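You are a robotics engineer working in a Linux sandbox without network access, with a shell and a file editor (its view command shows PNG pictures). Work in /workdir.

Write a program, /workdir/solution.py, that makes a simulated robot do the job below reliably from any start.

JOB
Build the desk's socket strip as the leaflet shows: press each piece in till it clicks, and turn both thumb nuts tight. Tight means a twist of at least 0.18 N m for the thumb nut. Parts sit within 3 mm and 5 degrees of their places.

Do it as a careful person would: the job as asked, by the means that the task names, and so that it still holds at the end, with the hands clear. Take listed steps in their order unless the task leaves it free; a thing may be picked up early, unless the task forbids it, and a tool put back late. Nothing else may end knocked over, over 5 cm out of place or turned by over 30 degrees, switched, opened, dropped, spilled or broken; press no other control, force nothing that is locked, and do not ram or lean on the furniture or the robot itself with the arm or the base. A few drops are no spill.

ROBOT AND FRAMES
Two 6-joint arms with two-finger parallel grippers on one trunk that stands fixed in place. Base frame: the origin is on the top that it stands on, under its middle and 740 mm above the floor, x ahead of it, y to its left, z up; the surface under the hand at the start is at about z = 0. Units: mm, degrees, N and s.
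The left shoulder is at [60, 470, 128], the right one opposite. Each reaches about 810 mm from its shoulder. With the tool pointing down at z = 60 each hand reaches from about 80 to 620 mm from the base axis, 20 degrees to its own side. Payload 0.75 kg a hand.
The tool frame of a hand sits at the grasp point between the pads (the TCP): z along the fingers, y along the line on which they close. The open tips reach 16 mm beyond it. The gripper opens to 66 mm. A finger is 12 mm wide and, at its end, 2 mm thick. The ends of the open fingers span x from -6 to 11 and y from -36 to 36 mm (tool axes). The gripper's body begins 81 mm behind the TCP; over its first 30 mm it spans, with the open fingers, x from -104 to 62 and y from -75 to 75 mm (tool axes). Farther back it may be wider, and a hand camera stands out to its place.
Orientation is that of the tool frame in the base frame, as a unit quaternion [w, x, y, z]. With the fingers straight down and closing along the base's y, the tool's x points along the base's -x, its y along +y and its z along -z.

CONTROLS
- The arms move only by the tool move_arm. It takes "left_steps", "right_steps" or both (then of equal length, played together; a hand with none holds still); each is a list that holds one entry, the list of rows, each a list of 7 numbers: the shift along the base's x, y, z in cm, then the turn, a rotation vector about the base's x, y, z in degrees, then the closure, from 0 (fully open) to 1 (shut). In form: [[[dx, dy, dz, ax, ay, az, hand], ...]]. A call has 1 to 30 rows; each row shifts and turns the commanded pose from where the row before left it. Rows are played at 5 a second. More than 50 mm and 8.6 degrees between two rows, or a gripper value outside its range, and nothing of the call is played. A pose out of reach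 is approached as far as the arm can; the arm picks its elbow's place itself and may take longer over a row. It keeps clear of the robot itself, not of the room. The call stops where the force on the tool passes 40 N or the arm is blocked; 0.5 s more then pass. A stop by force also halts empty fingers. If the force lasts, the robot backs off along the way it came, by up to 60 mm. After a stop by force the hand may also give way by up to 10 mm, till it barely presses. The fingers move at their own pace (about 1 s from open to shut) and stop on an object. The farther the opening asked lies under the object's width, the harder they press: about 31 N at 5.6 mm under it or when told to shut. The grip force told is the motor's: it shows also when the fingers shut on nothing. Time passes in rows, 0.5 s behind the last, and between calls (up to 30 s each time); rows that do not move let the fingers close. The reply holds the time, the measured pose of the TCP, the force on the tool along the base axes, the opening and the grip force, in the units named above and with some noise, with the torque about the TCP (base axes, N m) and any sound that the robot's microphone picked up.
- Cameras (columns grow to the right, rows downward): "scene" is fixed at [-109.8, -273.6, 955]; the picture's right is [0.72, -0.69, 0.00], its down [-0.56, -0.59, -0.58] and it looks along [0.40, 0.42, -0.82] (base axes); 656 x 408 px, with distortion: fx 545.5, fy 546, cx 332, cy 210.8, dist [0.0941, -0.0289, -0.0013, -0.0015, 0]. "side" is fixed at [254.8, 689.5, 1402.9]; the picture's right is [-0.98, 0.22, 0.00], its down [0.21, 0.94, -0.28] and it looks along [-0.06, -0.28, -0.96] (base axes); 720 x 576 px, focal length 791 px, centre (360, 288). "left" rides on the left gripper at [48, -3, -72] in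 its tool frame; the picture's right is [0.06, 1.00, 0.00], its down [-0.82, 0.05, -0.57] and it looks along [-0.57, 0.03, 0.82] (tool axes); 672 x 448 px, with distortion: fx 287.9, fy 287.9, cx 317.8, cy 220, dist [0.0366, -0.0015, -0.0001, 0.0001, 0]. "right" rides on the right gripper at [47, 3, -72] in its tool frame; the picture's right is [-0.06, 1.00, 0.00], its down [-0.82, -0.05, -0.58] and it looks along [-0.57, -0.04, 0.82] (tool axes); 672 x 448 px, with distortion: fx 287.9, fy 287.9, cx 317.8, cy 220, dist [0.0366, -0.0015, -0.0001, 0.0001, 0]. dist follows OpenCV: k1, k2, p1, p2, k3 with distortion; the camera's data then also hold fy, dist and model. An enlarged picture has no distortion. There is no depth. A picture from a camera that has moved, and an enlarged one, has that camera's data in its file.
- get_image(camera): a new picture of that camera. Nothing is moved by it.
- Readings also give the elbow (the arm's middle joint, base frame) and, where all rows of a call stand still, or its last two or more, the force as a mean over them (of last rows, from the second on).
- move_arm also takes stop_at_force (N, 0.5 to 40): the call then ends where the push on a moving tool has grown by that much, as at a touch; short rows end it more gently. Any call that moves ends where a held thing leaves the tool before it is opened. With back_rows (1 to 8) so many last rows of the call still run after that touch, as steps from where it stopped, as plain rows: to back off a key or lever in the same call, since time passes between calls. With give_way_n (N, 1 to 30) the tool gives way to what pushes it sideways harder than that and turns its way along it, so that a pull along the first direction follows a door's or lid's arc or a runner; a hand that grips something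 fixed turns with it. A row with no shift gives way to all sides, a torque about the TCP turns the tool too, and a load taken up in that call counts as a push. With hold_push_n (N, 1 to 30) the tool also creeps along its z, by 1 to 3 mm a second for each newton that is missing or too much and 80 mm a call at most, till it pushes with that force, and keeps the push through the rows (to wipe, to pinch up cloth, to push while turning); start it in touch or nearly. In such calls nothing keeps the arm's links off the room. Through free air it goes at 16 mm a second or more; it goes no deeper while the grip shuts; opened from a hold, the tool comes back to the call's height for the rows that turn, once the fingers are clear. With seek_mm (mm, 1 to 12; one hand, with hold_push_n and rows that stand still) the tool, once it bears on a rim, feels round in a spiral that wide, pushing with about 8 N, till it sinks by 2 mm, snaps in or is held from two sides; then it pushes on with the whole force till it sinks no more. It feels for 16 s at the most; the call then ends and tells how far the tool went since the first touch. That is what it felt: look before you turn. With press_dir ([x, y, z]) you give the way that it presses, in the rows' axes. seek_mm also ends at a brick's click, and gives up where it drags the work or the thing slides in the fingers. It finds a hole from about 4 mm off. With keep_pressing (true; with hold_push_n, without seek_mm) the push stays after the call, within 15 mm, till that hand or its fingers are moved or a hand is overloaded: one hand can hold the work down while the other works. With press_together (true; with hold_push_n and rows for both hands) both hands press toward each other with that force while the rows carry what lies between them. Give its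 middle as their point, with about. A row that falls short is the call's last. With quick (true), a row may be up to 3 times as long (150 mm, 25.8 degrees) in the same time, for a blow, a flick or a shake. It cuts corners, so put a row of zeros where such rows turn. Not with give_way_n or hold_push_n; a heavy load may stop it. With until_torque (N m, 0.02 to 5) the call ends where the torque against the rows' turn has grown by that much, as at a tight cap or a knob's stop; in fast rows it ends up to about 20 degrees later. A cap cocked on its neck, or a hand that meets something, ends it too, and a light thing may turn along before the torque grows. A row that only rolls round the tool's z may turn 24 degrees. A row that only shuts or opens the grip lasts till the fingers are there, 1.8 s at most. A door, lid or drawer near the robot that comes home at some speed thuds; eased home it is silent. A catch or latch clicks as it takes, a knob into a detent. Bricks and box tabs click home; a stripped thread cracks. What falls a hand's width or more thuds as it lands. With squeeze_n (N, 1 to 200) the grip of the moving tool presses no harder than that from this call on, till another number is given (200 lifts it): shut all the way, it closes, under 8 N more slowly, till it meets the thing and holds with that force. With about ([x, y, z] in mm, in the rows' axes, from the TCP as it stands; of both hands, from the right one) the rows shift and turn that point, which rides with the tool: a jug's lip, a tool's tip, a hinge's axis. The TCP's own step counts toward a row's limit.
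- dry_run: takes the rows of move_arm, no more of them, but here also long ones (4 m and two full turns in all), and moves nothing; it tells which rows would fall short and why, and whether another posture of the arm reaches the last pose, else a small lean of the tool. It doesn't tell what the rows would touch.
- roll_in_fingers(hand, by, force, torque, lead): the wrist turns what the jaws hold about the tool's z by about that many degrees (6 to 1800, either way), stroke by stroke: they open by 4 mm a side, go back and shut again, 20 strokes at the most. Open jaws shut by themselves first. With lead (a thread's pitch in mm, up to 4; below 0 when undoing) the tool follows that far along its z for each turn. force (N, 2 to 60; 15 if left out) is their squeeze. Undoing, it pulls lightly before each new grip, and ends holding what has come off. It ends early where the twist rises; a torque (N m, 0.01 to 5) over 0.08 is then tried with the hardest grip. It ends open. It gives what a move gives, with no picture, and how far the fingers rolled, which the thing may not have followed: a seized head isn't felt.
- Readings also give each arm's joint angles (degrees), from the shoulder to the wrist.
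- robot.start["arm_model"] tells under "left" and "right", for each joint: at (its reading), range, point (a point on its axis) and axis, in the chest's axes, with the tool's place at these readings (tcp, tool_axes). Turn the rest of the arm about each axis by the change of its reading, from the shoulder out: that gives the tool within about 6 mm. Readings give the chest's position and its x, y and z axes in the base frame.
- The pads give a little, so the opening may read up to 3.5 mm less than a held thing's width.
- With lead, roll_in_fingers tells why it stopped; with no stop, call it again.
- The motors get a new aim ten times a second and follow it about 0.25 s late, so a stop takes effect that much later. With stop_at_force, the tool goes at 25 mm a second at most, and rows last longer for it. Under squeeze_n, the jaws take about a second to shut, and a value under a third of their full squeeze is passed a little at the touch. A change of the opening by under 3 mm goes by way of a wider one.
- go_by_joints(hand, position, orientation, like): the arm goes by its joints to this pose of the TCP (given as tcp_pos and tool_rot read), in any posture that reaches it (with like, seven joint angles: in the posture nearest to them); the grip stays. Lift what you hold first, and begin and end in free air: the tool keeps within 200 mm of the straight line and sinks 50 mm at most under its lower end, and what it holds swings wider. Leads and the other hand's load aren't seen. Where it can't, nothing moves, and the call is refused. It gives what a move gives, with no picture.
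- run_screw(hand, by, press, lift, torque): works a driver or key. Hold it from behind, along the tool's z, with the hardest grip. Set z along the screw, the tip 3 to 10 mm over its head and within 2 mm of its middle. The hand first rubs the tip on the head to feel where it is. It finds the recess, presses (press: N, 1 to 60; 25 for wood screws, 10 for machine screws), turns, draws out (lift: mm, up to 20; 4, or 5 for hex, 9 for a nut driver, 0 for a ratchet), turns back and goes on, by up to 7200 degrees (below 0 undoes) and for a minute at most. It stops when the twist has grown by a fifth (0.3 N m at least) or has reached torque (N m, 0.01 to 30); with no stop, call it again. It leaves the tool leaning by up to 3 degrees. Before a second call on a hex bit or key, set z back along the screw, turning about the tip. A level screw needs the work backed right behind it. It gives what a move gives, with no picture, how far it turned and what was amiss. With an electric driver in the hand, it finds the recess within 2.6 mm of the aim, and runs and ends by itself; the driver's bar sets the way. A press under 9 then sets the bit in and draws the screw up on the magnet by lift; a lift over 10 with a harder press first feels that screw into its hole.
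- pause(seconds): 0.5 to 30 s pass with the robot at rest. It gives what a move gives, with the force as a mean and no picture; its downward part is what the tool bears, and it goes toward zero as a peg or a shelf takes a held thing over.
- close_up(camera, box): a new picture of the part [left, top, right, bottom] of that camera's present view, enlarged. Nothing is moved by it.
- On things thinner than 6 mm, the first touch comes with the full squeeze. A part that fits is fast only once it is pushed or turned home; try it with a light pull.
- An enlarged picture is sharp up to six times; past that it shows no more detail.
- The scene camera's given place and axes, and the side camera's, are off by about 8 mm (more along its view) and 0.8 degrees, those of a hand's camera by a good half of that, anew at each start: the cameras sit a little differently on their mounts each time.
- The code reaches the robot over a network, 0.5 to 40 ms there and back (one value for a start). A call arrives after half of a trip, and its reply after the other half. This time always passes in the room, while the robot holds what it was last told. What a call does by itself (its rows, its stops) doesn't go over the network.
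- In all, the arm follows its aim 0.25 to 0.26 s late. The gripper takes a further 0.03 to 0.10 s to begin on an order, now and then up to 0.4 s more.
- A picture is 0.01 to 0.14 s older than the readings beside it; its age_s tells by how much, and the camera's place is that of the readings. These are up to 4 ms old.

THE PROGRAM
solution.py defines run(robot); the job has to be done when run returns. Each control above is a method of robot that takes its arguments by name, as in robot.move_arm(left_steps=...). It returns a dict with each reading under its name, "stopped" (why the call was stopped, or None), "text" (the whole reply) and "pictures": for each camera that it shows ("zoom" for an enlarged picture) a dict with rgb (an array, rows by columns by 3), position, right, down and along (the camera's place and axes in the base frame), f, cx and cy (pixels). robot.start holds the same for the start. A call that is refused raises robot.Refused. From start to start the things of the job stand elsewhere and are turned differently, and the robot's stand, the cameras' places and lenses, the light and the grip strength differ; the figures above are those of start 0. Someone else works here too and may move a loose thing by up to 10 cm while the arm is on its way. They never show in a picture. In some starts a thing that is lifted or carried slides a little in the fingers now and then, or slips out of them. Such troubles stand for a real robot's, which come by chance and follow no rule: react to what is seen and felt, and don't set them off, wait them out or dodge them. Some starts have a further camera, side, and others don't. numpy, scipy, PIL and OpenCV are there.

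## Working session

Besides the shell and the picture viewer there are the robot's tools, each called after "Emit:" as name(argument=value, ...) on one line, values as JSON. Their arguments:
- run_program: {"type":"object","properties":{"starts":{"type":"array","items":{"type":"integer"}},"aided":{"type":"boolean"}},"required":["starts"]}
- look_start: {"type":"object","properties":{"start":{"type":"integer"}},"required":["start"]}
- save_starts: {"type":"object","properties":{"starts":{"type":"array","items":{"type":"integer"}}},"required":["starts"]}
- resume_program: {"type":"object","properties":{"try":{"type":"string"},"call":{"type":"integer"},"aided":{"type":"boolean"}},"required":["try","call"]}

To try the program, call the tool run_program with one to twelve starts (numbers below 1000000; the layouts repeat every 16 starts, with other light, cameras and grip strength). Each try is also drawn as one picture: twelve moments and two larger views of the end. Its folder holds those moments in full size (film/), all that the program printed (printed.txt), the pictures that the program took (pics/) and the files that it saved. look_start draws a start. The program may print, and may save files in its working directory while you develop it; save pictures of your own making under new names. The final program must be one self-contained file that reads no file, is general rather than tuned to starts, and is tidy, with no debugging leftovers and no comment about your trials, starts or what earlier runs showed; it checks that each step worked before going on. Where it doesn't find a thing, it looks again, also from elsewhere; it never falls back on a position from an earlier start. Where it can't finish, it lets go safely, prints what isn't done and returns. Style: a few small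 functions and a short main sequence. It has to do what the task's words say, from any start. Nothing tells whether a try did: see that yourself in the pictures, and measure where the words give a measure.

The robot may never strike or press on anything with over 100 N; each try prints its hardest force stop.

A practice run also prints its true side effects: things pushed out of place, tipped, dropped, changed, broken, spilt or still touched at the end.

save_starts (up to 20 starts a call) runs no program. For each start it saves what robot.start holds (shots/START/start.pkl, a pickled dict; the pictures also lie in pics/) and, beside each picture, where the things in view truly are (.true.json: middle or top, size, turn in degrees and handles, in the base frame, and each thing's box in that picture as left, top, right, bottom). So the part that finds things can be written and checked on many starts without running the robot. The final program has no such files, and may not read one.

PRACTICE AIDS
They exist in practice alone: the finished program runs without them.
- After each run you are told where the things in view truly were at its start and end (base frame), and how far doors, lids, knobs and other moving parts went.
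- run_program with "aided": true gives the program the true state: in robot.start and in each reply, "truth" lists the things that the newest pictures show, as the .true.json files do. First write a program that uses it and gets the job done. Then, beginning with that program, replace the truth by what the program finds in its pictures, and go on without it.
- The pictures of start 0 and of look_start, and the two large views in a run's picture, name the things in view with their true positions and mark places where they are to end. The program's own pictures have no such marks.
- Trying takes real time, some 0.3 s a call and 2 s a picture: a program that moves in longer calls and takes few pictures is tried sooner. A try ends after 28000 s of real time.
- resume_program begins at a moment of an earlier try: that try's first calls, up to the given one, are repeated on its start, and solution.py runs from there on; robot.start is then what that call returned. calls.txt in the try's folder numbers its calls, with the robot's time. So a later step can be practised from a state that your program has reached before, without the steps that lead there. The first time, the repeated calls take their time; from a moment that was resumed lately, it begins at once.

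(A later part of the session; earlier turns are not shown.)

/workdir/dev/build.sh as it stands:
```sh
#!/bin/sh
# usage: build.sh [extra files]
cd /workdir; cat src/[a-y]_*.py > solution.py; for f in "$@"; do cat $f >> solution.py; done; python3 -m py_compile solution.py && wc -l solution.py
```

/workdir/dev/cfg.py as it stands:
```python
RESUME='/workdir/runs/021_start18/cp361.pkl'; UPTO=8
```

```bash
cd /workdir && cat src/f_plan.py src/g_look.py src/h_grasp.py
```

```text
# ---------------------------------------------------------------- moving without touching anything

def room(scene, arm, tools, gap, ignoring=(), load=None):
    """For each tool pose, how far the hand, the forearm and the points `load` stay from everything else."""
    balls = hand_balls(round(gap))
    if load is not None:
        balls = np.r_[balls, level(load, 0)]
    frames = arm.chain(arm.solve(tools))
    elbow, wrist = frames[2][:, None, :3, 3], frames[4][:, None, :3, 3]
    forearm = wrist + np.linspace(0.2, 1, 7)[:, None] * (elbow - wrist)
    points = np.concatenate([apply(tools, balls[:, :3]), forearm], 1)
    radii = np.r_[balls[:, 3], [32] * 7] + np.zeros(points.shape[:2])
    free = np.minimum(points[..., 2] - radii + 1, 40)
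    for shape, at in scene.obstacles(*ignoring) + scene.unknown:
        corners = apply(at, shape.corners)
        reach = radii[..., None] + 40
        near = ((points > corners.min(0) - reach) & (points < corners.max(0) + reach)).all(2)
        if near.any():
            free[near] = np.minimum(free[near], shape.distance(apply(inv(at), points[near])) - radii[near])
    jutting = [0, 6, 10, 13, 14]
    own = norm(points[:, jutting, None] - forearm[:, None], axis=3) - radii[:, jutting, None] - 25
    return np.minimum(free.min(1), own.min((1, 2)))


def load_points(part, grasp):
    """Points on a held part's edges, in the tool frame."""
    return apply(inv(grasp), np.r_[part.shape.corners, part.shape.edges[::4, :3]])


def raised(arm, tool, height, pull):
    """The posture with the tool lifted to a height, and drawn toward the shoulder as far as that needs."""
    inward = unit((arm.shoulder - tool[:3, 3]) * [1, 1, 0])
    for extra in range(0, 200, 20):
        joints = arm.joints_for(pose(place=inward * (pull + extra) + UP * max(height - tool[2, 3], 0)) @ tool)
        if joints[2] > 12:
            break
    return np.clip(joints, arm.LIMITS[0] - 4, arm.LIMITS[1] + 4)


def sweep_through(arm, stops):
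    """Postures, one a row, that ease from each stop to the next."""
    path = []
    for start, end in zip(stops, stops[1:]):
        step = step_to(arm.chain(end)[5], arm.chain(start)[5])
        count = 1.4 * max(norm(step[:3]) / 38, norm(step[3:]) / 7.5, abs(end - start).max() / 9)
        if count > 0.05:
            shares = (1 - np.cos(np.linspace(0, np.pi, int(count) + 3)[1:])) / 2
            path += list(start + shares[:, None] * (end - start))
    return np.array(path or stops[-1:])


def travel(scene, arm, goal):
    """Takes the tool to a pose in free air, on the lowest way that keeps clear of everything."""
    load = load_points(arm.held, arm.grasp) if arm.held else None
    start, end, best = arm.tool, arm.joints_for(goal), (-np.inf, None)
    for height, pull in [(0, 0)] + [(height, pull) for pull in (0, 80) for height in (90, 120, 160, 220, 300)]:
        stops = [arm.joints, raised(arm, start, height, pull), raised(arm, goal, height, pull), end]
        path = sweep_through(arm, stops if height else stops[::3])
        checked = np.linspace(np.r_[[arm.joints], path[:-1]], path, 2, endpoint=False, axis=1).reshape(-1, 6)
        tools = np.array([arm.tool_at(joints) for joints in [*checked, end]])
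        free = room(scene, arm, tools, max(arm.gap, 66 * (1 - arm.closure)), [arm.held], load)
        need = [free[k] + 0.15 * norm(tools[:, :3, 3] - tools[k, :3, 3], axis=1) - 2 for k in (0, -1)]
        spare = (free - np.minimum(np.minimum(*need), 18)).min()
        best = max(best, (spare, path), key=lambda option: option[0])
        if spare >= 0:
            break
    if best[0] < -8:
        raise Trouble(f"there is no clear way for the {arm.side} hand")
    arm.follow(best[1])


def park(scene, arm):
    """Takes the arm out of the way, over to its own side."""
    goal = pose(place=arm.shoulder + [250, 0, 130]) @ turn("y", 180)
    if norm(goal[:3, 3] - arm.tool[:3, 3]) > 40:
        travel(scene, arm, goal)


def take_turn(scene, arm):
    scene.active = arm
    for other in scene.arms:
        if other is not arm:
            park(scene, other)


def view_from(scene, arm, target, eyes, wide=None, points=None):
    """A picture of the target from the first of these places that the camera can get to, or None.

    Its long side is laid along `wide` where possible, and it is enlarged on `points`, if these are given.
    """
    ray = pose(place=arm.lens.camera[:3, 3]) @ turn("y", -18)
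    for eye in eyes:
        x, y, z = unit(np.subtract(target, eye))
        aimed = pose(place=eye) @ turn("z", np.degrees(np.arctan2(y, x))) @ turn("y", np.degrees(np.arccos(z)))
        tools = aimed @ turn("z", np.arange(0, 360, 15)) @ inv(ray)
        cost = arm.ease(tools) + abs(arm.solve(tools) - arm.joints).max(1) / 40
        cost += 0 if wide is None else 12 * (1 - (tools[:, :3, 1] @ wide) ** 2)
        cost[room(scene, arm, tools, 66) < 20] = np.inf
        if np.isfinite(cost.min()):
            take_turn(scene, arm)
            if not arm.held and room(scene, arm, arm.tool[None], 66) > 3:
                arm.grip(66, wait=False)
            travel(scene, arm, tools[cost.argmin()])
            return scene.snap(arm, points)
    return None


# ---------------------------------------------------------------- looking for things

def overview(scene):
    """Pictures of the whole table from both hands, each time from somewhat other places."""
    views, aside = [], (0, 50, -50)[scene.surveys % 3]
    scene.surveys += 1
    for arm, lanes in zip(scene.arms[::-1], ((-110,), (130, 420))):
        spots = [(x, y + aside, (0, 1, 0)) for y in lanes for x in (310, 130, 520)[::1 if y < 300 else -1]]
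        for x, y, wide in spots + [(300, lanes[0] + 115, (1, 0, 0))]:
            over = np.clip(x + aside, 190, 400), y if wide[1] else arm.shoulder[1] / 2
            eyes = [(over[0] + dx, over[1] + dy, z) for z in (420, 380, 340) for dx in (0, 40, -40) for dy in (0, 60, -60)]
            views.append(view_from(scene, arm, (x, y, 0), eyes, wide))
    return [view for view in views if view]


def leaflet_offset(scene, views):
    """How far left of the block the middle of the big leaflet is. Its paper is bluer than the table."""
    offsets, paper, seen = np.arange(-200, 750, 3), 0, 0
    slope = scene.block.pose[:3, 3] + [(161 + 0.65 * z, y, z) for y in offsets for z in range(26, 98, 12)]
    for view in views:
        scene.face(view, None)
        shown = view.sees(slope).reshape(len(offsets), -1)
        paper += (shown * np.clip(-view.read(view.project(slope))[0, :, 2], 0, 0.07).reshape(shown.shape)).sum(1)
        seen += shown.sum(1)
    return offsets[np.convolve(paper / np.maximum(seen, 1), np.repeat([-1, 1, -1], [10, 141, 10]), "same").argmax()]


def take_stock(scene, views):
    """Finds what is missing, the long and the brightly coloured things first."""
    order = "block trough frame red green blue yellow switch grey white black nut orange".split()
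    for thing in sorted(scene.things, key=lambda thing: [word in thing.name for word in order].index(True)):
        if thing.missing and scene.find(thing, views) and thing is scene.block and scene.unknown:
            scene.fixtures.append((furniture_shape(leaflet_offset(scene, views)), pose(place=thing.pose[:3, 3])))
            scene.unknown = []
    grey, white = scene.parts[1:3]
    if not (grey.missing or white.missing or grey.fitted) and np.median(grey.lights) > np.median(white.lights):
        for part, at, lights in ((grey, white.pose, white.lights), (white, grey.pose, grey.lights)):
            scene.put(part, at)
            part.lights = lights


def nearest_first(scene, place):
    return sorted(scene.arms, key=lambda arm: norm(arm.shoulder - place) - 150 * (arm is scene.active))


def look_around(scene, thing, height, size=None):
    """Views from three sides of where a thing was last, enlarged on a cube of this size if one is given."""
    place, views = thing.pose[:3, 3], []
    points = place + np.r_[level(rect(size, size), -size / 2), level(rect(size, size), size / 2)] if size else None
    for bearing in np.array([0, 120, 240]) + 50 * (scene.surveys + len(thing.refuted)):
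        eyes = [place + apply(turn("z", bearing + off), [out, 0, up])[0]
                for out, up in ((130, height), (60, height + 20), (60, height + 70)) for off in (0, 40, -40)]
        tries = (view_from(scene, arm, place, eyes, points=points) for arm in nearest_first(scene, place))
        views.append(next(filter(None, tries), None))
    return [view for view in views if view]


def search(scene, thing):
    """Looks for a thing: around where it was last, and failing that all over the table. If it fell, looks closer."""
    last = thing.pose
    views = [] if last is None else look_around(scene, thing, 255)
    if not (views and scene.find(thing, views)):
        take_stock(scene, overview(scene))
    if thing.missing:
        thing.tumbled, thing.refuted = thing in scene.parts, []
        raise Trouble(f"the {thing.name} was not found")
    if thing.tumbled and not thing.long and not scene.study(thing, look_around(scene, thing, 150, 90)):
        thing.refute()
        thing.pose = last


def find_yellow_end(scene):
    """Turns the trough's frame so that its x points away from the yellow mark."""
    trough, mark = scene.trough, np.array([[x, -29.3, z] for x in range(-178, -154, 4) for z in (-2, 1, 4)])
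    for away, height in ((110, 190), (150, 150), (80, 230)):
        ways = [np.eye(4), turn("z", 180)]
        for way in sorted(ways, key=lambda way: apply(trough.pose @ way, mark)[0, 0]):
            target = apply(trough.pose @ way, mark.mean(0))[0]
            eyes = apply(trough.pose @ way, [(x, -29 - away, height) for x in (-140, -100, -180, -40)])
            views = (view_from(scene, arm, target, eyes) for arm in nearest_first(scene, target))
            view = next(filter(None, views), None)
            if view and scene.track(view, trough):
                scene.face(view, trough)
                points = apply(trough.pose @ way, mark)
                if (likeness(view.read(view.project(points))[0], "yellow") * view.sees(points)).mean() > 0.35:
                    trough.pose, scene.oriented = trough.pose @ way, True
                    return
    raise Trouble("the trough's yellow mark was not seen")


# ---------------------------------------------------------------- choosing grasps

HOVER = shift(z=45)
RELAY = 14  # the cost of putting a part down and gripping it anew


def reach_cost(arm, tools):
    cost = np.full(tools.shape[:-2], np.inf)
    near = (tilt(tools) > 110) & (norm(tools[..., :3, 3] - arm.shoulder, axis=-1) < 820)
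    cost[near] = arm.ease(tools[near]) + arm.ease(HOVER @ tools[near]) / 3
    return cost


def grip_cost(scene, arm, part, tools, gaps):
    """How awkward and how cramped it is to be at a part with these tool poses and openings."""
    cost, gaps = reach_cost(arm, tools), np.minimum(gaps, 66) + np.zeros(tools.shape[:-2])
    for gap in np.unique(gaps[np.isfinite(cost)]):
        chosen = np.isfinite(cost) & (gaps == gap)
        free = room(scene, arm, tools[chosen], gap, [part])
        cost[chosen] += np.select([free > 0.5, free > -2], [6 * np.exp(-abs(free) / 3), 35], np.inf)
    return cost


def blindness(arm, part, grasps):
    """The cost of grasps from which the camera sees a tall part end on, or its seat edge on."""
    slant = np.degrees(np.arccos(-grasps[:, 2, :3] @ unit(PAD - arm.lens.camera[:3, 3])))
    return (part.shape.radius / 13) ** 2 * np.exp(-(slant / 15) ** 2) + 8 * (slant > 82)


def seat_options(scene, arm, part, grasps, widths):
    """For each grasp, the cost of its best free seat, and that seat in the trough's frame."""
    seats = np.concatenate([seat @ part.twins for seat in part.seats])
    tools = (scene.trough.pose @ seats)[:, None] @ grasps
    upright = 180 - tilt(grasps) <= part.lean + 4
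    cost = np.full(tools.shape[:2], np.inf)
    cost[:, upright] = grip_cost(scene, arm, part, tools[:, upright], widths[upright] + 6)
    cost += ((180 - tilt(tools)) / 35) ** 2 + blindness(arm, part, grasps) * part.clicks
    return cost.min(0), seats[cost.argmin(0)]


def leaning(tools):
    """A quick guess at the cost of holding the tool like this close to the table."""
    return ((180 - tilt(tools)) / 20) ** 2 + 30 * abs(tools[..., 2, 1]) + np.where(tilt(tools) < 118, np.inf, 0)


def relay_guess(part, onward):
    """For each grasp, about what it costs to put the part down and go on from there."""
    tools = np.array(part.rests)[:, None, None] @ part.twins[:, None] @ part.grasps
    return RELAY + (leaning(tools).min(1) + onward.min(1, keepdims=True)).min(0)


def stopovers(scene, part):
    """For each way that a part can lie, free places to put it down and what it would cost to go on from them."""
    grid = level(np.mgrid[120:480:30, -300:520:30].reshape(2, -1).T, 8)
    free, spots = scene.spare_room(part, grid), []
    for index in np.argsort(-free):
        if not spots or free[index] > min(part.shape.radius, 40) + 12 and norm(grid[index] - spots, axis=1).min() > 55:
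            spots.append(grid[index])
    poses = np.array([[shift(x, y) @ turn("z", angle) @ part.lying(rest) for x, y, _ in spots for angle in range(0, 360, 30)]
                      for rest in part.rests])
    onward = 100 + norm(poses[..., :3, 3] - scene.trough.pose[:3, 3], axis=2) / 20
    seating = [seat_options(scene, arm, part, part.grasps, part.widths)[0] for arm in scene.arms]
    for rest, lying, costs in zip(part.rests, poses, onward):
        for arm, seat_cost in zip(scene.arms, seating):
            cost = np.minimum(seat_cost, relay_guess(part, onward) + 5) + 3 * part.ranks
            for index in np.argsort(cost + leaning(rest @ part.grasps))[:32]:
                tools = lying @ part.grasps[index]
                better = reach_cost(arm, tools) + cost[index] < costs - 1
                taken = grip_cost(scene, arm, part, tools[better], part.widths[index] + 14) + cost[index]
                costs[better] = np.minimum(costs[better], taken)
    cramped = 12 * np.exp((30 - scene.spare_room(part, poses[0, :, :3, 3])) / 25)
    return poses, onward + cramped + 4 * (abs(poses - poses[0])[..., 2, 2] > 0.5)


def stopover_option(scene, arm, part, grasp, width, poses, onward):
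    """The cost of the best stopover for a grasp, and the part's pose there."""
    poses = poses @ part.twins[leaning(poses[:, :1] @ part.twins @ grasp).argmin(1), None]
    best = np.arange(len(poses))[:, None], np.argsort(reach_cost(arm, poses @ grasp) + onward)[:, :16]
    cost = grip_cost(scene, arm, part, poses[best] @ grasp, width + 14) + onward[best] + RELAY
    return cost.min(), poses[best].reshape(-1, 4, 4)[cost.argmin()]


def choose_grasp(scene, part):
    """The arm, and the number of its grasp, that bring the part to its seat with the least trouble."""
    taking = np.max([[grip_cost(scene, arm, part, part.pose @ part.grasps, part.widths + opening) + 3 * part.ranks
                      + 2 * (arm is not scene.active) for arm in scene.arms] for opening in (14, 2)], axis=0)
    totals = taking.copy()
    for arm, total, able in zip(scene.arms, totals, np.isfinite(taking)):
        total[able] += seat_options(scene, arm, part, part.grasps[able], part.widths[able])[0]
    if totals.min() > RELAY + 14:
        poses, onward = stopovers(scene, part)
        for arm, total, cost, hope in zip(scene.arms, totals, taking, taking + relay_guess(part, onward)):
            for index in np.argsort(hope)[:min(np.isfinite(hope).sum(), 24)]:
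                relay = stopover_option(scene, arm, part, part.grasps[index], part.widths[index], poses, onward)[0]
                total[index] = min(total[index], cost[index] + relay)
    if np.isinf(totals.min()):
        part.refute(tumbled=True)
        raise Trouble(f"neither hand can get at the {part.name}")
    side, index = np.unravel_index(totals.argmin(), totals.shape)
    return scene.arms[side], index
```

```bash
cd /workdir && cat src/i_work.py; cat dev/dbg.py; cat dev/drop.py
```

```text
# ---------------------------------------------------------------- handling the parts

def sight(scene, view, thing, in_view=True):
    """Brings up to date where a thing is. It has to be at its place, and as a rule in the view."""
    seen = scene.track(view, thing)
    if not seen and (in_view or seen is not None):
        thing.refute()
        raise Trouble(f"the {thing.name} is not where it was")


def rise(arm, height=45):
    goal = shift(z=height) @ arm.tool
    for _ in range(3):
        if arm.tool[2, 3] < min(goal[2, 3] - height / 3, 130):
            arm.glide(goal)


def fetch(scene, part):
    """Picks a part up, unless a close look at it calls for a new plan."""
    part.tries += 1
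    if part.tries % 4 == 0:
        return part.refute(tumbled=True)
    arm, index = choose_grasp(scene, part)
    grasp, width = part.grasps[index], part.widths[index]
    part.ranks += 0.5 * (norm((part.grasps - grasp)[:, :3, :3], axis=(1, 2)) < 0.6)  # another try is made another way
    take_turn(scene, arm)
    arm.grip(width + 14, wait=False)
    travel(scene, arm, HOVER @ part.pose @ grasp)
    for heights in ((25, 6), (3, 0)):
        planned, outline = part.pose, part.shape.corners + 30 * unit(part.shape.corners)
        view = scene.snap(arm, None if heights[1] else apply(planned, outline))
        sight(scene, view, part)
        for other in scene.neighbours(part) if heights[1] else ():
            scene.track(view, other)
        miss = step_to(part.pose, planned)
        if norm(miss[:3]) > 8 or norm(miss[3:]) > 16 or room(scene, arm, part.pose[None] @ grasp, arm.gap, [part]) < -3:
            return None if heights[1] else rise(arm)
        if heights[1]:
            arm.glide(*[shift(z=height) @ part.pose @ grasp for height in heights])
    arm.inch(part.pose @ grasp, 1)
    arm.grip(0)
    if abs(arm.gap + 1.5 - width) > 4:
        raise Trouble(f"the fingers did not close on the {part.name}")
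    arm.held, arm.grasp, arm.width, arm.pickup, arm.misses = part, grasp, width, arm.tool, 0
    part.pose, part.tries, part.refuted = None, 0, []
    rise(arm)


def check_hold(scene, arm):
    """Measures how the part sits in the fingers. Gives the view that was used."""
    part, view = arm.held, scene.snap(arm)
    scene.face(view, part)
    axes = np.kron(np.eye(2), view.tool[:3, :3])
    for slide, angles in ((3, (0, -6, 6)), (8, range(-48, 49, 6))):
        slid = view.tool @ pose(place=PAD) @ turn("y", angles) @ pose(place=-PAD) @ inv(arm.grasp)
        fit = locate(view, part.shape, slid, axes @ spread(slide, 0.6, slide, 1, 3, 1) @ axes.T)
        if convincing(fit) and arm.gap > arm.width - 6:
            arm.grasp = inv(fit.pose) @ view.tool
            return view
    arm.misses += 1
    raise Trouble(f"the {part.name} does not sit in the fingers as it should")


def let_go(scene, arm):
    part = arm.held
    scene.put(part, arm.tool @ inv(arm.grasp), spread(2, 2, 2, 2, 2, 2))
    arm.held = None
    arm.grip(arm.width + 8)
    rise(arm)


def set_down(scene, arm, at):
    part = arm.held
    travel(scene, arm, shift(z=25) @ at @ arm.grasp)
    check_hold(scene, arm)
    arm.glide(shift(z=5) @ at @ arm.grasp, shift(z=-1.5) @ at @ arm.grasp, pace=6)
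    let_go(scene, arm)
    scene.put(part, at, spread(2, 2, 0.2, 0.1, 0.1, 2))
    part.tumbled = part.tumbled or abs(at[2, 2] - part.rests[0][2, 2]) > 0.5


def put_back(scene, arm):
    """Lowers the held part to where it was taken from, however it sits in the fingers."""
    part = arm.held
    travel(scene, arm, HOVER @ arm.pickup)
    arm.glide(shift(z=18) @ arm.pickup)
    arm.press(3)
    let_go(scene, arm)
    part.missing = part.tumbled = True


def deliver(scene, arm):
    """Takes the held part to its seat, or to a stopover if the grasp does not suit the seat."""
    part = arm.held
    take_turn(scene, arm)
    if arm.misses < 3:
        check_hold(scene, arm)
        (cost,), (seat,) = seat_options(scene, arm, part, arm.grasp[None], np.array([arm.width]))
        if cost > RELAY + 8:
            other_cost, at = stopover_option(scene, arm, part, arm.grasp, arm.width, *stopovers(scene, part))
            if other_cost < cost:
                return set_down(scene, arm, at)
        if np.isfinite(cost):
            return install(scene, arm, seat)
    put_back(scene, arm)


# ---------------------------------------------------------------- fitting the parts

NUT_GRASP = shift(z=13) @ turn("x", 180)  # once the nut is down, the fingertips just clear the face frame


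def line_up(scene, arm, seat):
    """Brings the held part to just above the mouth of its seat."""
    part, trough = arm.held, scene.trough
    travel(scene, arm, trough.pose @ shift(z=part.entry + 24) @ seat @ arm.grasp)
    for height, move in ((12, arm.glide), (5, arm.inch), (2, arm.inch)):
        sight(scene, check_hold(scene, arm), trough, in_view=height < 12)
        if 180 - tilt(seat @ arm.grasp) > part.lean + 8:
            raise Trouble(f"the {part.name} has slid in the fingers")
        move(trough.pose @ shift(z=part.entry + height) @ seat @ arm.grasp)


def press_in(scene, arm, seat):
    """Presses the held part into its seat and checks that it has gone in."""
    part, trough, clicks = arm.held, scene.trough, arm.clicks

    def inside():
        return step_to(arm.tool @ inv(arm.grasp), trough.pose @ seat)[2] < part.entry * (0.5 if part.clicks else 0.75)

    arm.inch(trough.pose @ shift(z=part.entry - 5) @ seat @ arm.grasp, 1.5)
    arm.press(5)
    if part.clicks or not inside():
        arm.press(15 if part.clicks else 8, seek_mm=3 + arm.misses)
    if arm.clicks <= clicks:
        scene.track(check_hold(scene, arm), trough)
        if not inside():
            arm.misses += 1
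            raise Trouble(f"the {part.name} did not go in")


def install(scene, arm, seat):
    part = arm.held
    line_up(scene, arm, seat)
    press_in(scene, arm, seat)
    part.seat, part.turned = seat, 0
    let_go(scene, arm)
    if part.name == "thumb nut" and height_in_seat(scene, part) > part.entry:
        part.seat = None
        raise Trouble("the thumb nut is not on its stud")


def hover_over(scene, part, grasps, gap):
    """Takes the better placed hand to above the best of these poses in the trough's frame, and gives both."""
    tools = shift(z=4) @ scene.trough.pose @ grasps
    costs = np.array([grip_cost(scene, arm, part, tools, gap) + 2 * (arm is not scene.active) for arm in scene.arms])
    if np.isinf(costs.min()):
        raise Trouble(f"neither hand can get onto the {part.name}")
    side, index = np.unravel_index(costs.argmin(), costs.shape)
    arm = scene.arms[side]
    take_turn(scene, arm)
    arm.grip(gap, wait=False)
    travel(scene, arm, shift(z=22) @ tools[index])
    return arm, grasps[index]


def come_down(scene, arm, grasp):
    """Lowers the hand to a pose in the trough's frame."""
    arm.glide(shift(z=5) @ scene.trough.pose @ grasp, pace=5)
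    arm.inch(scene.trough.pose @ grasp, 1)


def push_home(scene, part, force):
    """Pushes on the top of a part in its seat with the fingertips."""
    top = part.seat @ shift(z=part.shape.pieces[0][:, 2].max() + 3)
    grasps = np.concatenate([top @ part.twins @ turn("y", 180 + lean) @ shift(-PAD[0], 0, -16) for lean in (0, -15, 15)])
    arm, grasp = hover_over(scene, part, grasps, part.span)
    raised_by = 0 if part.fitted else np.clip(step_to(part.pose, scene.trough.pose @ part.seat)[2], 0, part.entry)
    sight(scene, scene.snap(arm), scene.trough)
    come_down(scene, arm, shift(z=raised_by) @ grasp)
    arm.press(8)
    arm.press(force)
    rise(arm)


def clicks_owing(scene):
    return sum(part.clicks and part.seat is not None for part in scene.parts) - sum(arm.clicks for arm in scene.arms)


def latch(scene, part):
    """While a click is owing, pushes on the part, and once that is down on its neighbours, which may have sprung out."""
    seated = sorted((each for each in scene.parts if each.clicks and each.seat is not None),
                    key=lambda each: norm(each.seat[:3, 3] - part.seat[:3, 3]))
    for each, force in [(part, 24)] + [(each, 30) for each in seated[:3]]:
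        if clicks_owing(scene) > 0 and (each is part or height_in_seat(scene, part) < 2.5):
            attempt(scene, push_home, each, force)
    return clicks_owing(scene) <= 0


def grip_nut(scene, arm, nut):
    """Takes a new grip on a nut with the wrist wound back. Gives how far the nut stands up, as seen and as reckoned."""
    arm.roll(-162 - arm.joints[5], 22)
    arm.roll(12, 6)
    heights = [height_in_seat(scene, nut), max(7 - nut.turned / 360, 0)]
    height, (x, y) = max(np.mean(heights, where=np.isfinite(heights)), 0), (inv(scene.trough.pose) @ arm.tool)[:2, 0]
    come_down(scene, arm, pose(place=nut.seat[:3, 3] + height * UP) @ turn("z", np.degrees(np.arctan2(y, x))) @ NUT_GRASP)
    arm.grip(0)
    if abs(arm.gap + 1.5 - nut.widths[0]) > 2.5:
        if np.isinf(heights[0]) and (arm.gap < 15 or not nut.turned):
            nut.seat = None
        raise Trouble("the fingers did not close on the thumb nut")
    return height


def stroke(scene, arm, nut):
    """Turns a nut on by one sweep of the wrist, slowly once it resists. Gives the twist that it bore when down.

    A nut that resists while it still stands high has caught askew, and is turned back.
    """
    height, twists = grip_nut(scene, arm, nut), [0]
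    if not arm.roll(265, 12, until_torque=0.2) and arm.twist < 0.16:
        nut.turned += 265
    elif height > 3:
        arm.roll(-166 - arm.joints[5], 8)
    else:
        while len(twists) < 17 and twists[-1] < TWIST:
            arm.roll(2.5, 3)
            twists.append(arm.twist)
    arm.grip(40)
    rise(arm, 27)
    return max(twists)


def tighten(scene, nut):
    """Runs a nut down its stud till it bears the full twist, or nearly that if the fingers keep slipping."""
    arm, _ = hover_over(scene, nut, nut.seat @ nut.twins @ NUT_GRASP, 40)
    if not any(stroke(scene, arm, nut) >= TWIST * (1 if count < 11 else 0.8) for count in range(15)):
        raise Trouble("the thumb nut is not tight yet")
    rise(arm)


def height_in_seat(scene, part):
    """Measures in a picture how far a part stands up from its seat; infinite if it is not there."""
    view = scene.snap(scene.active)
    sight(scene, view, scene.trough)
    scene.face(view, part)
    guesses = [scene.trough.pose @ shift(z=height) @ part.seat for height in range(0, part.entry, 4)]
    fit = locate(view, part.shape, guesses, spread(0.5, 0.5, 3, 1, 1, 1))
    if not convincing(fit):
        part.missing = part.tumbled = True
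        return np.inf
    scene.put(part, fit.pose, spread(2, 2, 2, 2, 2, 2))
    return step_to(fit.pose, guesses[0])[2]


def fasten(scene, part):
    """Makes a part fast that stands in its seat."""
    fast = part.clicks and latch(scene, part)
    if part.name == "thumb nut":
        tighten(scene, part)
        fast = True
    if height_in_seat(scene, part) > 2.5 and not fast:
        part.seat = None
        raise Trouble(f"the {part.name} is not down in its seat")
    scene.settle(part)
    scene.active.clicks += clicks_owing(scene)


# ---------------------------------------------------------------- the job

def recover(scene, arm):
    """After trouble: notes a lost part, lets go of anything gripped by mistake and lifts the hand."""
    arm.send([np.zeros(6)] * 2)
    if arm.held and arm.gap < arm.width - 6:
        part, arm.held = arm.held, None
        at = arm.tool @ inv(arm.grasp)
        scene.put(part, pose(at[:3, :3], scene.perch(part, *at[:2, 3])))
        part.missing = part.tumbled = True
    if not arm.held and arm.closure == 1:
        arm.grip(arm.gap + 10)
    rise(arm)


def next_step(scene, part):
    holders = [arm for arm in scene.arms if arm.held]
    if scene.unknown or scene.trough.missing:
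        search(scene, scene.block if scene.unknown else scene.trough)
    elif not scene.oriented:
        find_yellow_end(scene)
    elif holders:
        deliver(scene, holders[0])
    elif part.seat is not None:
        fasten(scene, part)
    elif part.missing:
        search(scene, part)
    else:
        fetch(scene, part)


def attempt(scene, action, *arguments):
    """Does an action, and gets the hand clear if it goes wrong. Tells whether it went well."""
    try:
        action(scene, *arguments)
        return True
    except (Trouble, scene.arms[0].robot.Refused) as trouble:
        print(f"Trouble: {trouble}.")
        if action is not recover and scene.active:
            attempt(scene, recover, scene.active)
        return False


def fit_part(scene, part):
    patience = 40
    while patience > 0 and not part.fitted:
        patience -= 1 if attempt(scene, next_step, part) else 3
    return part.fitted


def run(robot):
    scene = Scene(robot)
    finished = all(fit_part(scene, part) for part in scene.parts)
    for arm in scene.arms:
        if arm.held:
            attempt(scene, put_back, arm)
        attempt(scene, park, arm)
    left = ", ".join(part.name for part in scene.parts if not part.fitted)
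    print("The socket strip is built." if finished else f"Not fitted: {left}.")


# ---- development only
import pickle, time, traceback, sys
np.set_printoptions(suppress=True, linewidth=200, precision=1)
cv2.setNumThreads(1)
LOG = open('log.txt', 'w'); CUR = {}
def log(*a): print(*a, file=LOG, flush=True)
def brief(r, side, twist=False):
    other = 'right' if side == 'left' else 'left'
    return ' | '.join(l for l in r['text'].split('\n') if not l.startswith(other) and not any(k in l for k in ('tcp_pos', 'tool_rot', 'joint', 'elbow', 'chest', 'contact_force', 'stops so far', 'finger_force', 'wrist_torque' if not twist else 'XX'))).replace('; the commanded pose is now the measured one', '').replace(' (the readings are from after the stop)', '').replace(side + '_', '').replace(f'the {side} tool went since the first touch', 'went').replace('it sank and bears again, or is held from two sides', 'sank').replace(f' ({side} hand)', '')
class Recorder:
    def __init__(s, robot):
        s.robot, s.start, s.Refused, s.n, s.t = robot, robot.start, robot.Refused, 0, 0
        s.f = open('calls.pkl', 'wb'); pickle.dump({k: v for k, v in robot.start.items()}, s.f)
    def __getattr__(s, name):
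        def call(**kw):
            r = getattr(s.robot, name)(**kw); s.n += 1; s.t = r.get('t', s.t)
            slim = dict(r); slim['pictures'] = {k: {**p, 'rgb': cv2.imencode('.png', p['rgb'])[1]} for k, p in r.get('pictures', {}).items()}
            pickle.dump((name, kw, slim), s.f); s.f.flush()
            if name != 'close_up' and (r.get('stopped') or 'heard' in r or kw.get('hold_push_n', 0) > 1 or name != 'move_arm'):
                log(f'  #{s.n}', {k: v for k, v in kw.items() if k in ('hold_push_n', 'seek_mm', 'until_torque')} or '', brief(r, kw.get('hand') or ('left' if 'left_steps' in kw else 'right'), 'until_torque' in kw))
            return r
        return call
def state_of(o, memo):
    if id(o) in memo: return memo[id(o)]
    if isinstance(o, Recorder): return ('@robot',)
    if isinstance(o, (Scene, Arm, Thing, Shape, View)):
        memo[id(o)] = r = ['@obj', type(o).__name__, {}]
        r[2].update({k: state_of(v, memo) for k, v in o.__dict__.items() if k != 'tone'}); return r
    if isinstance(o, dict): return ('@dict', [(state_of(k, memo), state_of(v, memo)) for k, v in o.items()])
    if type(o) in (list, tuple):
        memo[id(o)] = r = ['@' + type(o).__name__, []]; r[1] += [state_of(v, memo) for v in o]; return r
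    return o
def object_of(o, memo):
    if not isinstance(o, (list, tuple)): return o
    if id(o) in memo: return memo[id(o)]
    if o[0] == '@robot': return CUR['robot']
    if o[0] == '@dict': return {object_of(k, memo): object_of(v, memo) for k, v in o[1]}
    if o[0] == '@obj':
        memo[id(o)] = r = object.__new__(globals()[o[1]]); r.__dict__.update({k: object_of(v, memo) for k, v in o[2].items()}); return r
    if o[0] == '@tuple': return tuple(object_of(v, memo) for v in o[1])
    memo[id(o)] = r = []; r += [object_of(v, memo) for v in o[1]]; return r
def checkpoint(scene):
    pickle.dump(state_of(scene, {}), open(f"cp{CUR['robot'].n}.pkl", 'wb'))
def show(view, items, name):
    im = (255 * np.clip(np.exp(view.tone[..., :1] + np.dstack([-view.tone[..., 2] * 2 / 3, view.tone[..., 2] / 3 - view.tone[..., 1] / 2, view.tone[..., 2] / 3 + view.tone[..., 1] / 2])) * .5, 0, 1) ** .7).astype(np.uint8).copy()
    for (sh, T), col in zip(items, ((255, 0, 255), (0, 255, 255), (255, 255, 0))):
        for u in view.project(apply(T, edges_seen(view, sh, T)[0])): cv2.circle(im, tuple((u * 16).astype(int)), 10, col, -1, cv2.LINE_AA, 4)
    cv2.imwrite(name, im, [cv2.IMWRITE_JPEG_QUALITY, 85])
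_locate = locate
def locate(view, shape, guesses, doubt, tries=3):
    f = _locate(view, shape, guesses, doubt, tries)
    if not CUR.get('quiet') and f and f.score and hasattr(view, 'arm'):
        CUR['k'] = CUR.get('k', 0) + 1; name = f"f{CUR['robot'].n:03d}_{CUR['k']}.jpg"; show(view, [(shape, f.pose)], name)
        who = [t.name for t in CUR['scene'].things if t.shape is shape][0]
        log(f'     {name} {who} s{f.score:.2f} c{f.colour:.2f} sh{f.share:.2f} m{f.merit:.1f}', step_to(f.pose, guesses[0]))
    return f
def where(t): return f'{t.name} ' + ('?' if t.pose is None else f'{t.pose[:3, 3]} yaw {np.degrees(np.arctan2(t.pose[1, 0], t.pose[0, 0])):.0f} tilt {tilt(t.pose):.0f}') + ' MISSING' * bool(t.missing)
_find = Scene.find
def find(self, thing, views, *a):
    CUR['quiet'] = 1; r = _find(self, thing, views, *a); CUR['quiet'] = 0; log('  find', where(thing)); return r
Scene.find = find
_study = Scene.study
def study(self, thing, views):
    CUR['quiet'] = 1; r = _study(self, thing, views); CUR['quiet'] = 0; log('  study', r, where(thing), round(thing.merit, 1))
    for k, view in enumerate(views): self.face(view, thing); show(view, [(thing.shape, thing.pose)], f"s{CUR['robot'].n:03d}_{k}.jpg")
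    return r
Scene.study = study
def trace(name, after=None):
    inner = globals()[name]
    def outer(scene, *a):
        log(f" {name} #{CUR['robot'].n} t={CUR['robot'].t}", *[x.side if isinstance(x, Arm) else where(x) for x in a if isinstance(x, (Arm, Thing))])
        try: r = inner(scene, *a)
        except Exception as e:
            if not hasattr(e, 'told'): e.told = 1; log(f"!! #{CUR['robot'].n}", repr(e))
            raise
        if after: log('   ->', after(scene, r, *a))
        return r
    globals()[name] = outer
for name in 'search set_down put_back push_home tighten recover find_yellow_end'.split(): trace(name)
trace('fetch', lambda s, r, p: [(a.side, 'width', a.width, 'gap', a.gap, 'lean', round(180 - tilt(a.tool))) for a in s.arms if a.held])
trace('line_up', lambda s, r, a, seat: (step_to(inv(s.trough.pose) @ a.tool @ inv(a.grasp), seat), 'lean', round(180 - tilt(a.tool))))
trace('press_in', lambda s, r, a, seat: (step_to(inv(s.trough.pose) @ a.tool @ inv(a.grasp), seat), 'clicks', a.clicks))
trace('height_in_seat', lambda s, r, p: ('sits', p.name, round(r, 1), step_to(inv(s.trough.pose) @ p.pose, p.seat)))
trace('grip_nut', lambda s, r, a, n: ('height', round(r, 1), 'gap', a.gap))
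trace('stroke', lambda s, r, a, n, *x: (round(r, 2), s.trough.pose[:2, 3]))
_next = next_step
def next_step(scene, part):
    CUR['scene'] = scene; checkpoint(scene); log(f"== cp{CUR['robot'].n} cpu={time.process_time():.0f} {part.name}")
    if UPTO and scene.parts.index(part) >= UPTO: part.fitted = True; return
    _next(scene, part)
def patch(scene):
    for t in scene.things: t.refuted = getattr(t, 'refuted', []); t.merit = 0; t.tumbled = getattr(t, 'tumbled', getattr(t, 'dropped', False))
    for old, new in zip(scene.parts, job_parts()):
        for k, v in new.__dict__.items():
            if k not in ('pose', 'missing', 'tumbled', 'lights', 'refuted', 'seat', 'seats', 'fitted', 'turned', 'merit') or not hasattr(old, k): setattr(old, k, v)
    scene.trough.shape = trough_shape(); scene.fixtures[0] = robot_shape(), np.eye(4)
    for p in scene.parts:
        if p.fitted: scene.trough.shape.add(p.shape, p.seat)
    for arm in scene.arms:
        if CUR['robot']: arm.take({**CUR['robot'].start, 'heard': None})
        if not hasattr(arm, 'clicks'): arm.clicks = sum(p.clicks and p.fitted for p in scene.parts) * (arm is scene.active)
_run, _Scene = run, Scene
def run(robot):
    CUR['robot'] = robot = Recorder(robot)
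    if RESUME:
        robot.n = int(RESUME.split('cp')[-1][:-4]); scene = object_of(pickle.load(open(RESUME, 'rb')), {})
        patch(scene)
        Scene.__init__ = lambda self, robot: self.__dict__.update(scene.__dict__)
    try: _run(robot)
    except Exception: log(traceback.format_exc()); raise
    log('END', robot.n, robot.t)

# ---- development only: lets go of parts on the way, to practise finding them again
RNG = np.random.default_rng(); DROPPED = set()
_send, _travel = Arm.send, travel
def travel(scene, arm, goal):
    CUR['drop'] = arm.held is not None and arm.held not in DROPPED and DROPS(scene.parts.index(arm.held))
    if arm.held: DROPPED.add(arm.held)
    try: _travel(scene, arm, goal)
    finally: CUR['drop'] = False
def send(self, steps, **options):
    if not CUR.get('drop') or len(steps) < 4: return _send(self, steps, **options)
    CUR['drop'] = False
    k = int(len(steps) * RNG.uniform(0.2, 0.8)); opened = float(np.clip(1 - (self.width + 15) / 66, 0, 1))
    rows = [[*(s[:3] / 10).tolist(), *s[3:].tolist(), 1.0 if i < k else opened] for i, s in enumerate(steps[:k + 3])]
    self.take(self.robot.move_arm(**{self.side + '_steps': [rows]})); log('DROP', self.held.name, self.tool[:3, 3])
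    _send(self, [np.r_[0, 0, 20, 0, 0, 0]] * 0 + [np.zeros(6)] * 3)
    if self.gap > self.width - 6: log('still held')
    raise Trouble('let go for practice')
Arm.send = send
```

```bash
cd /workdir && cp -r src dev/src_v4 && echo "RESUME=None; UPTO=None" > dev/cfg.py && dev/build.sh dev/dbg.py dev/cfg.py
```

```text
1761 solution.py
```

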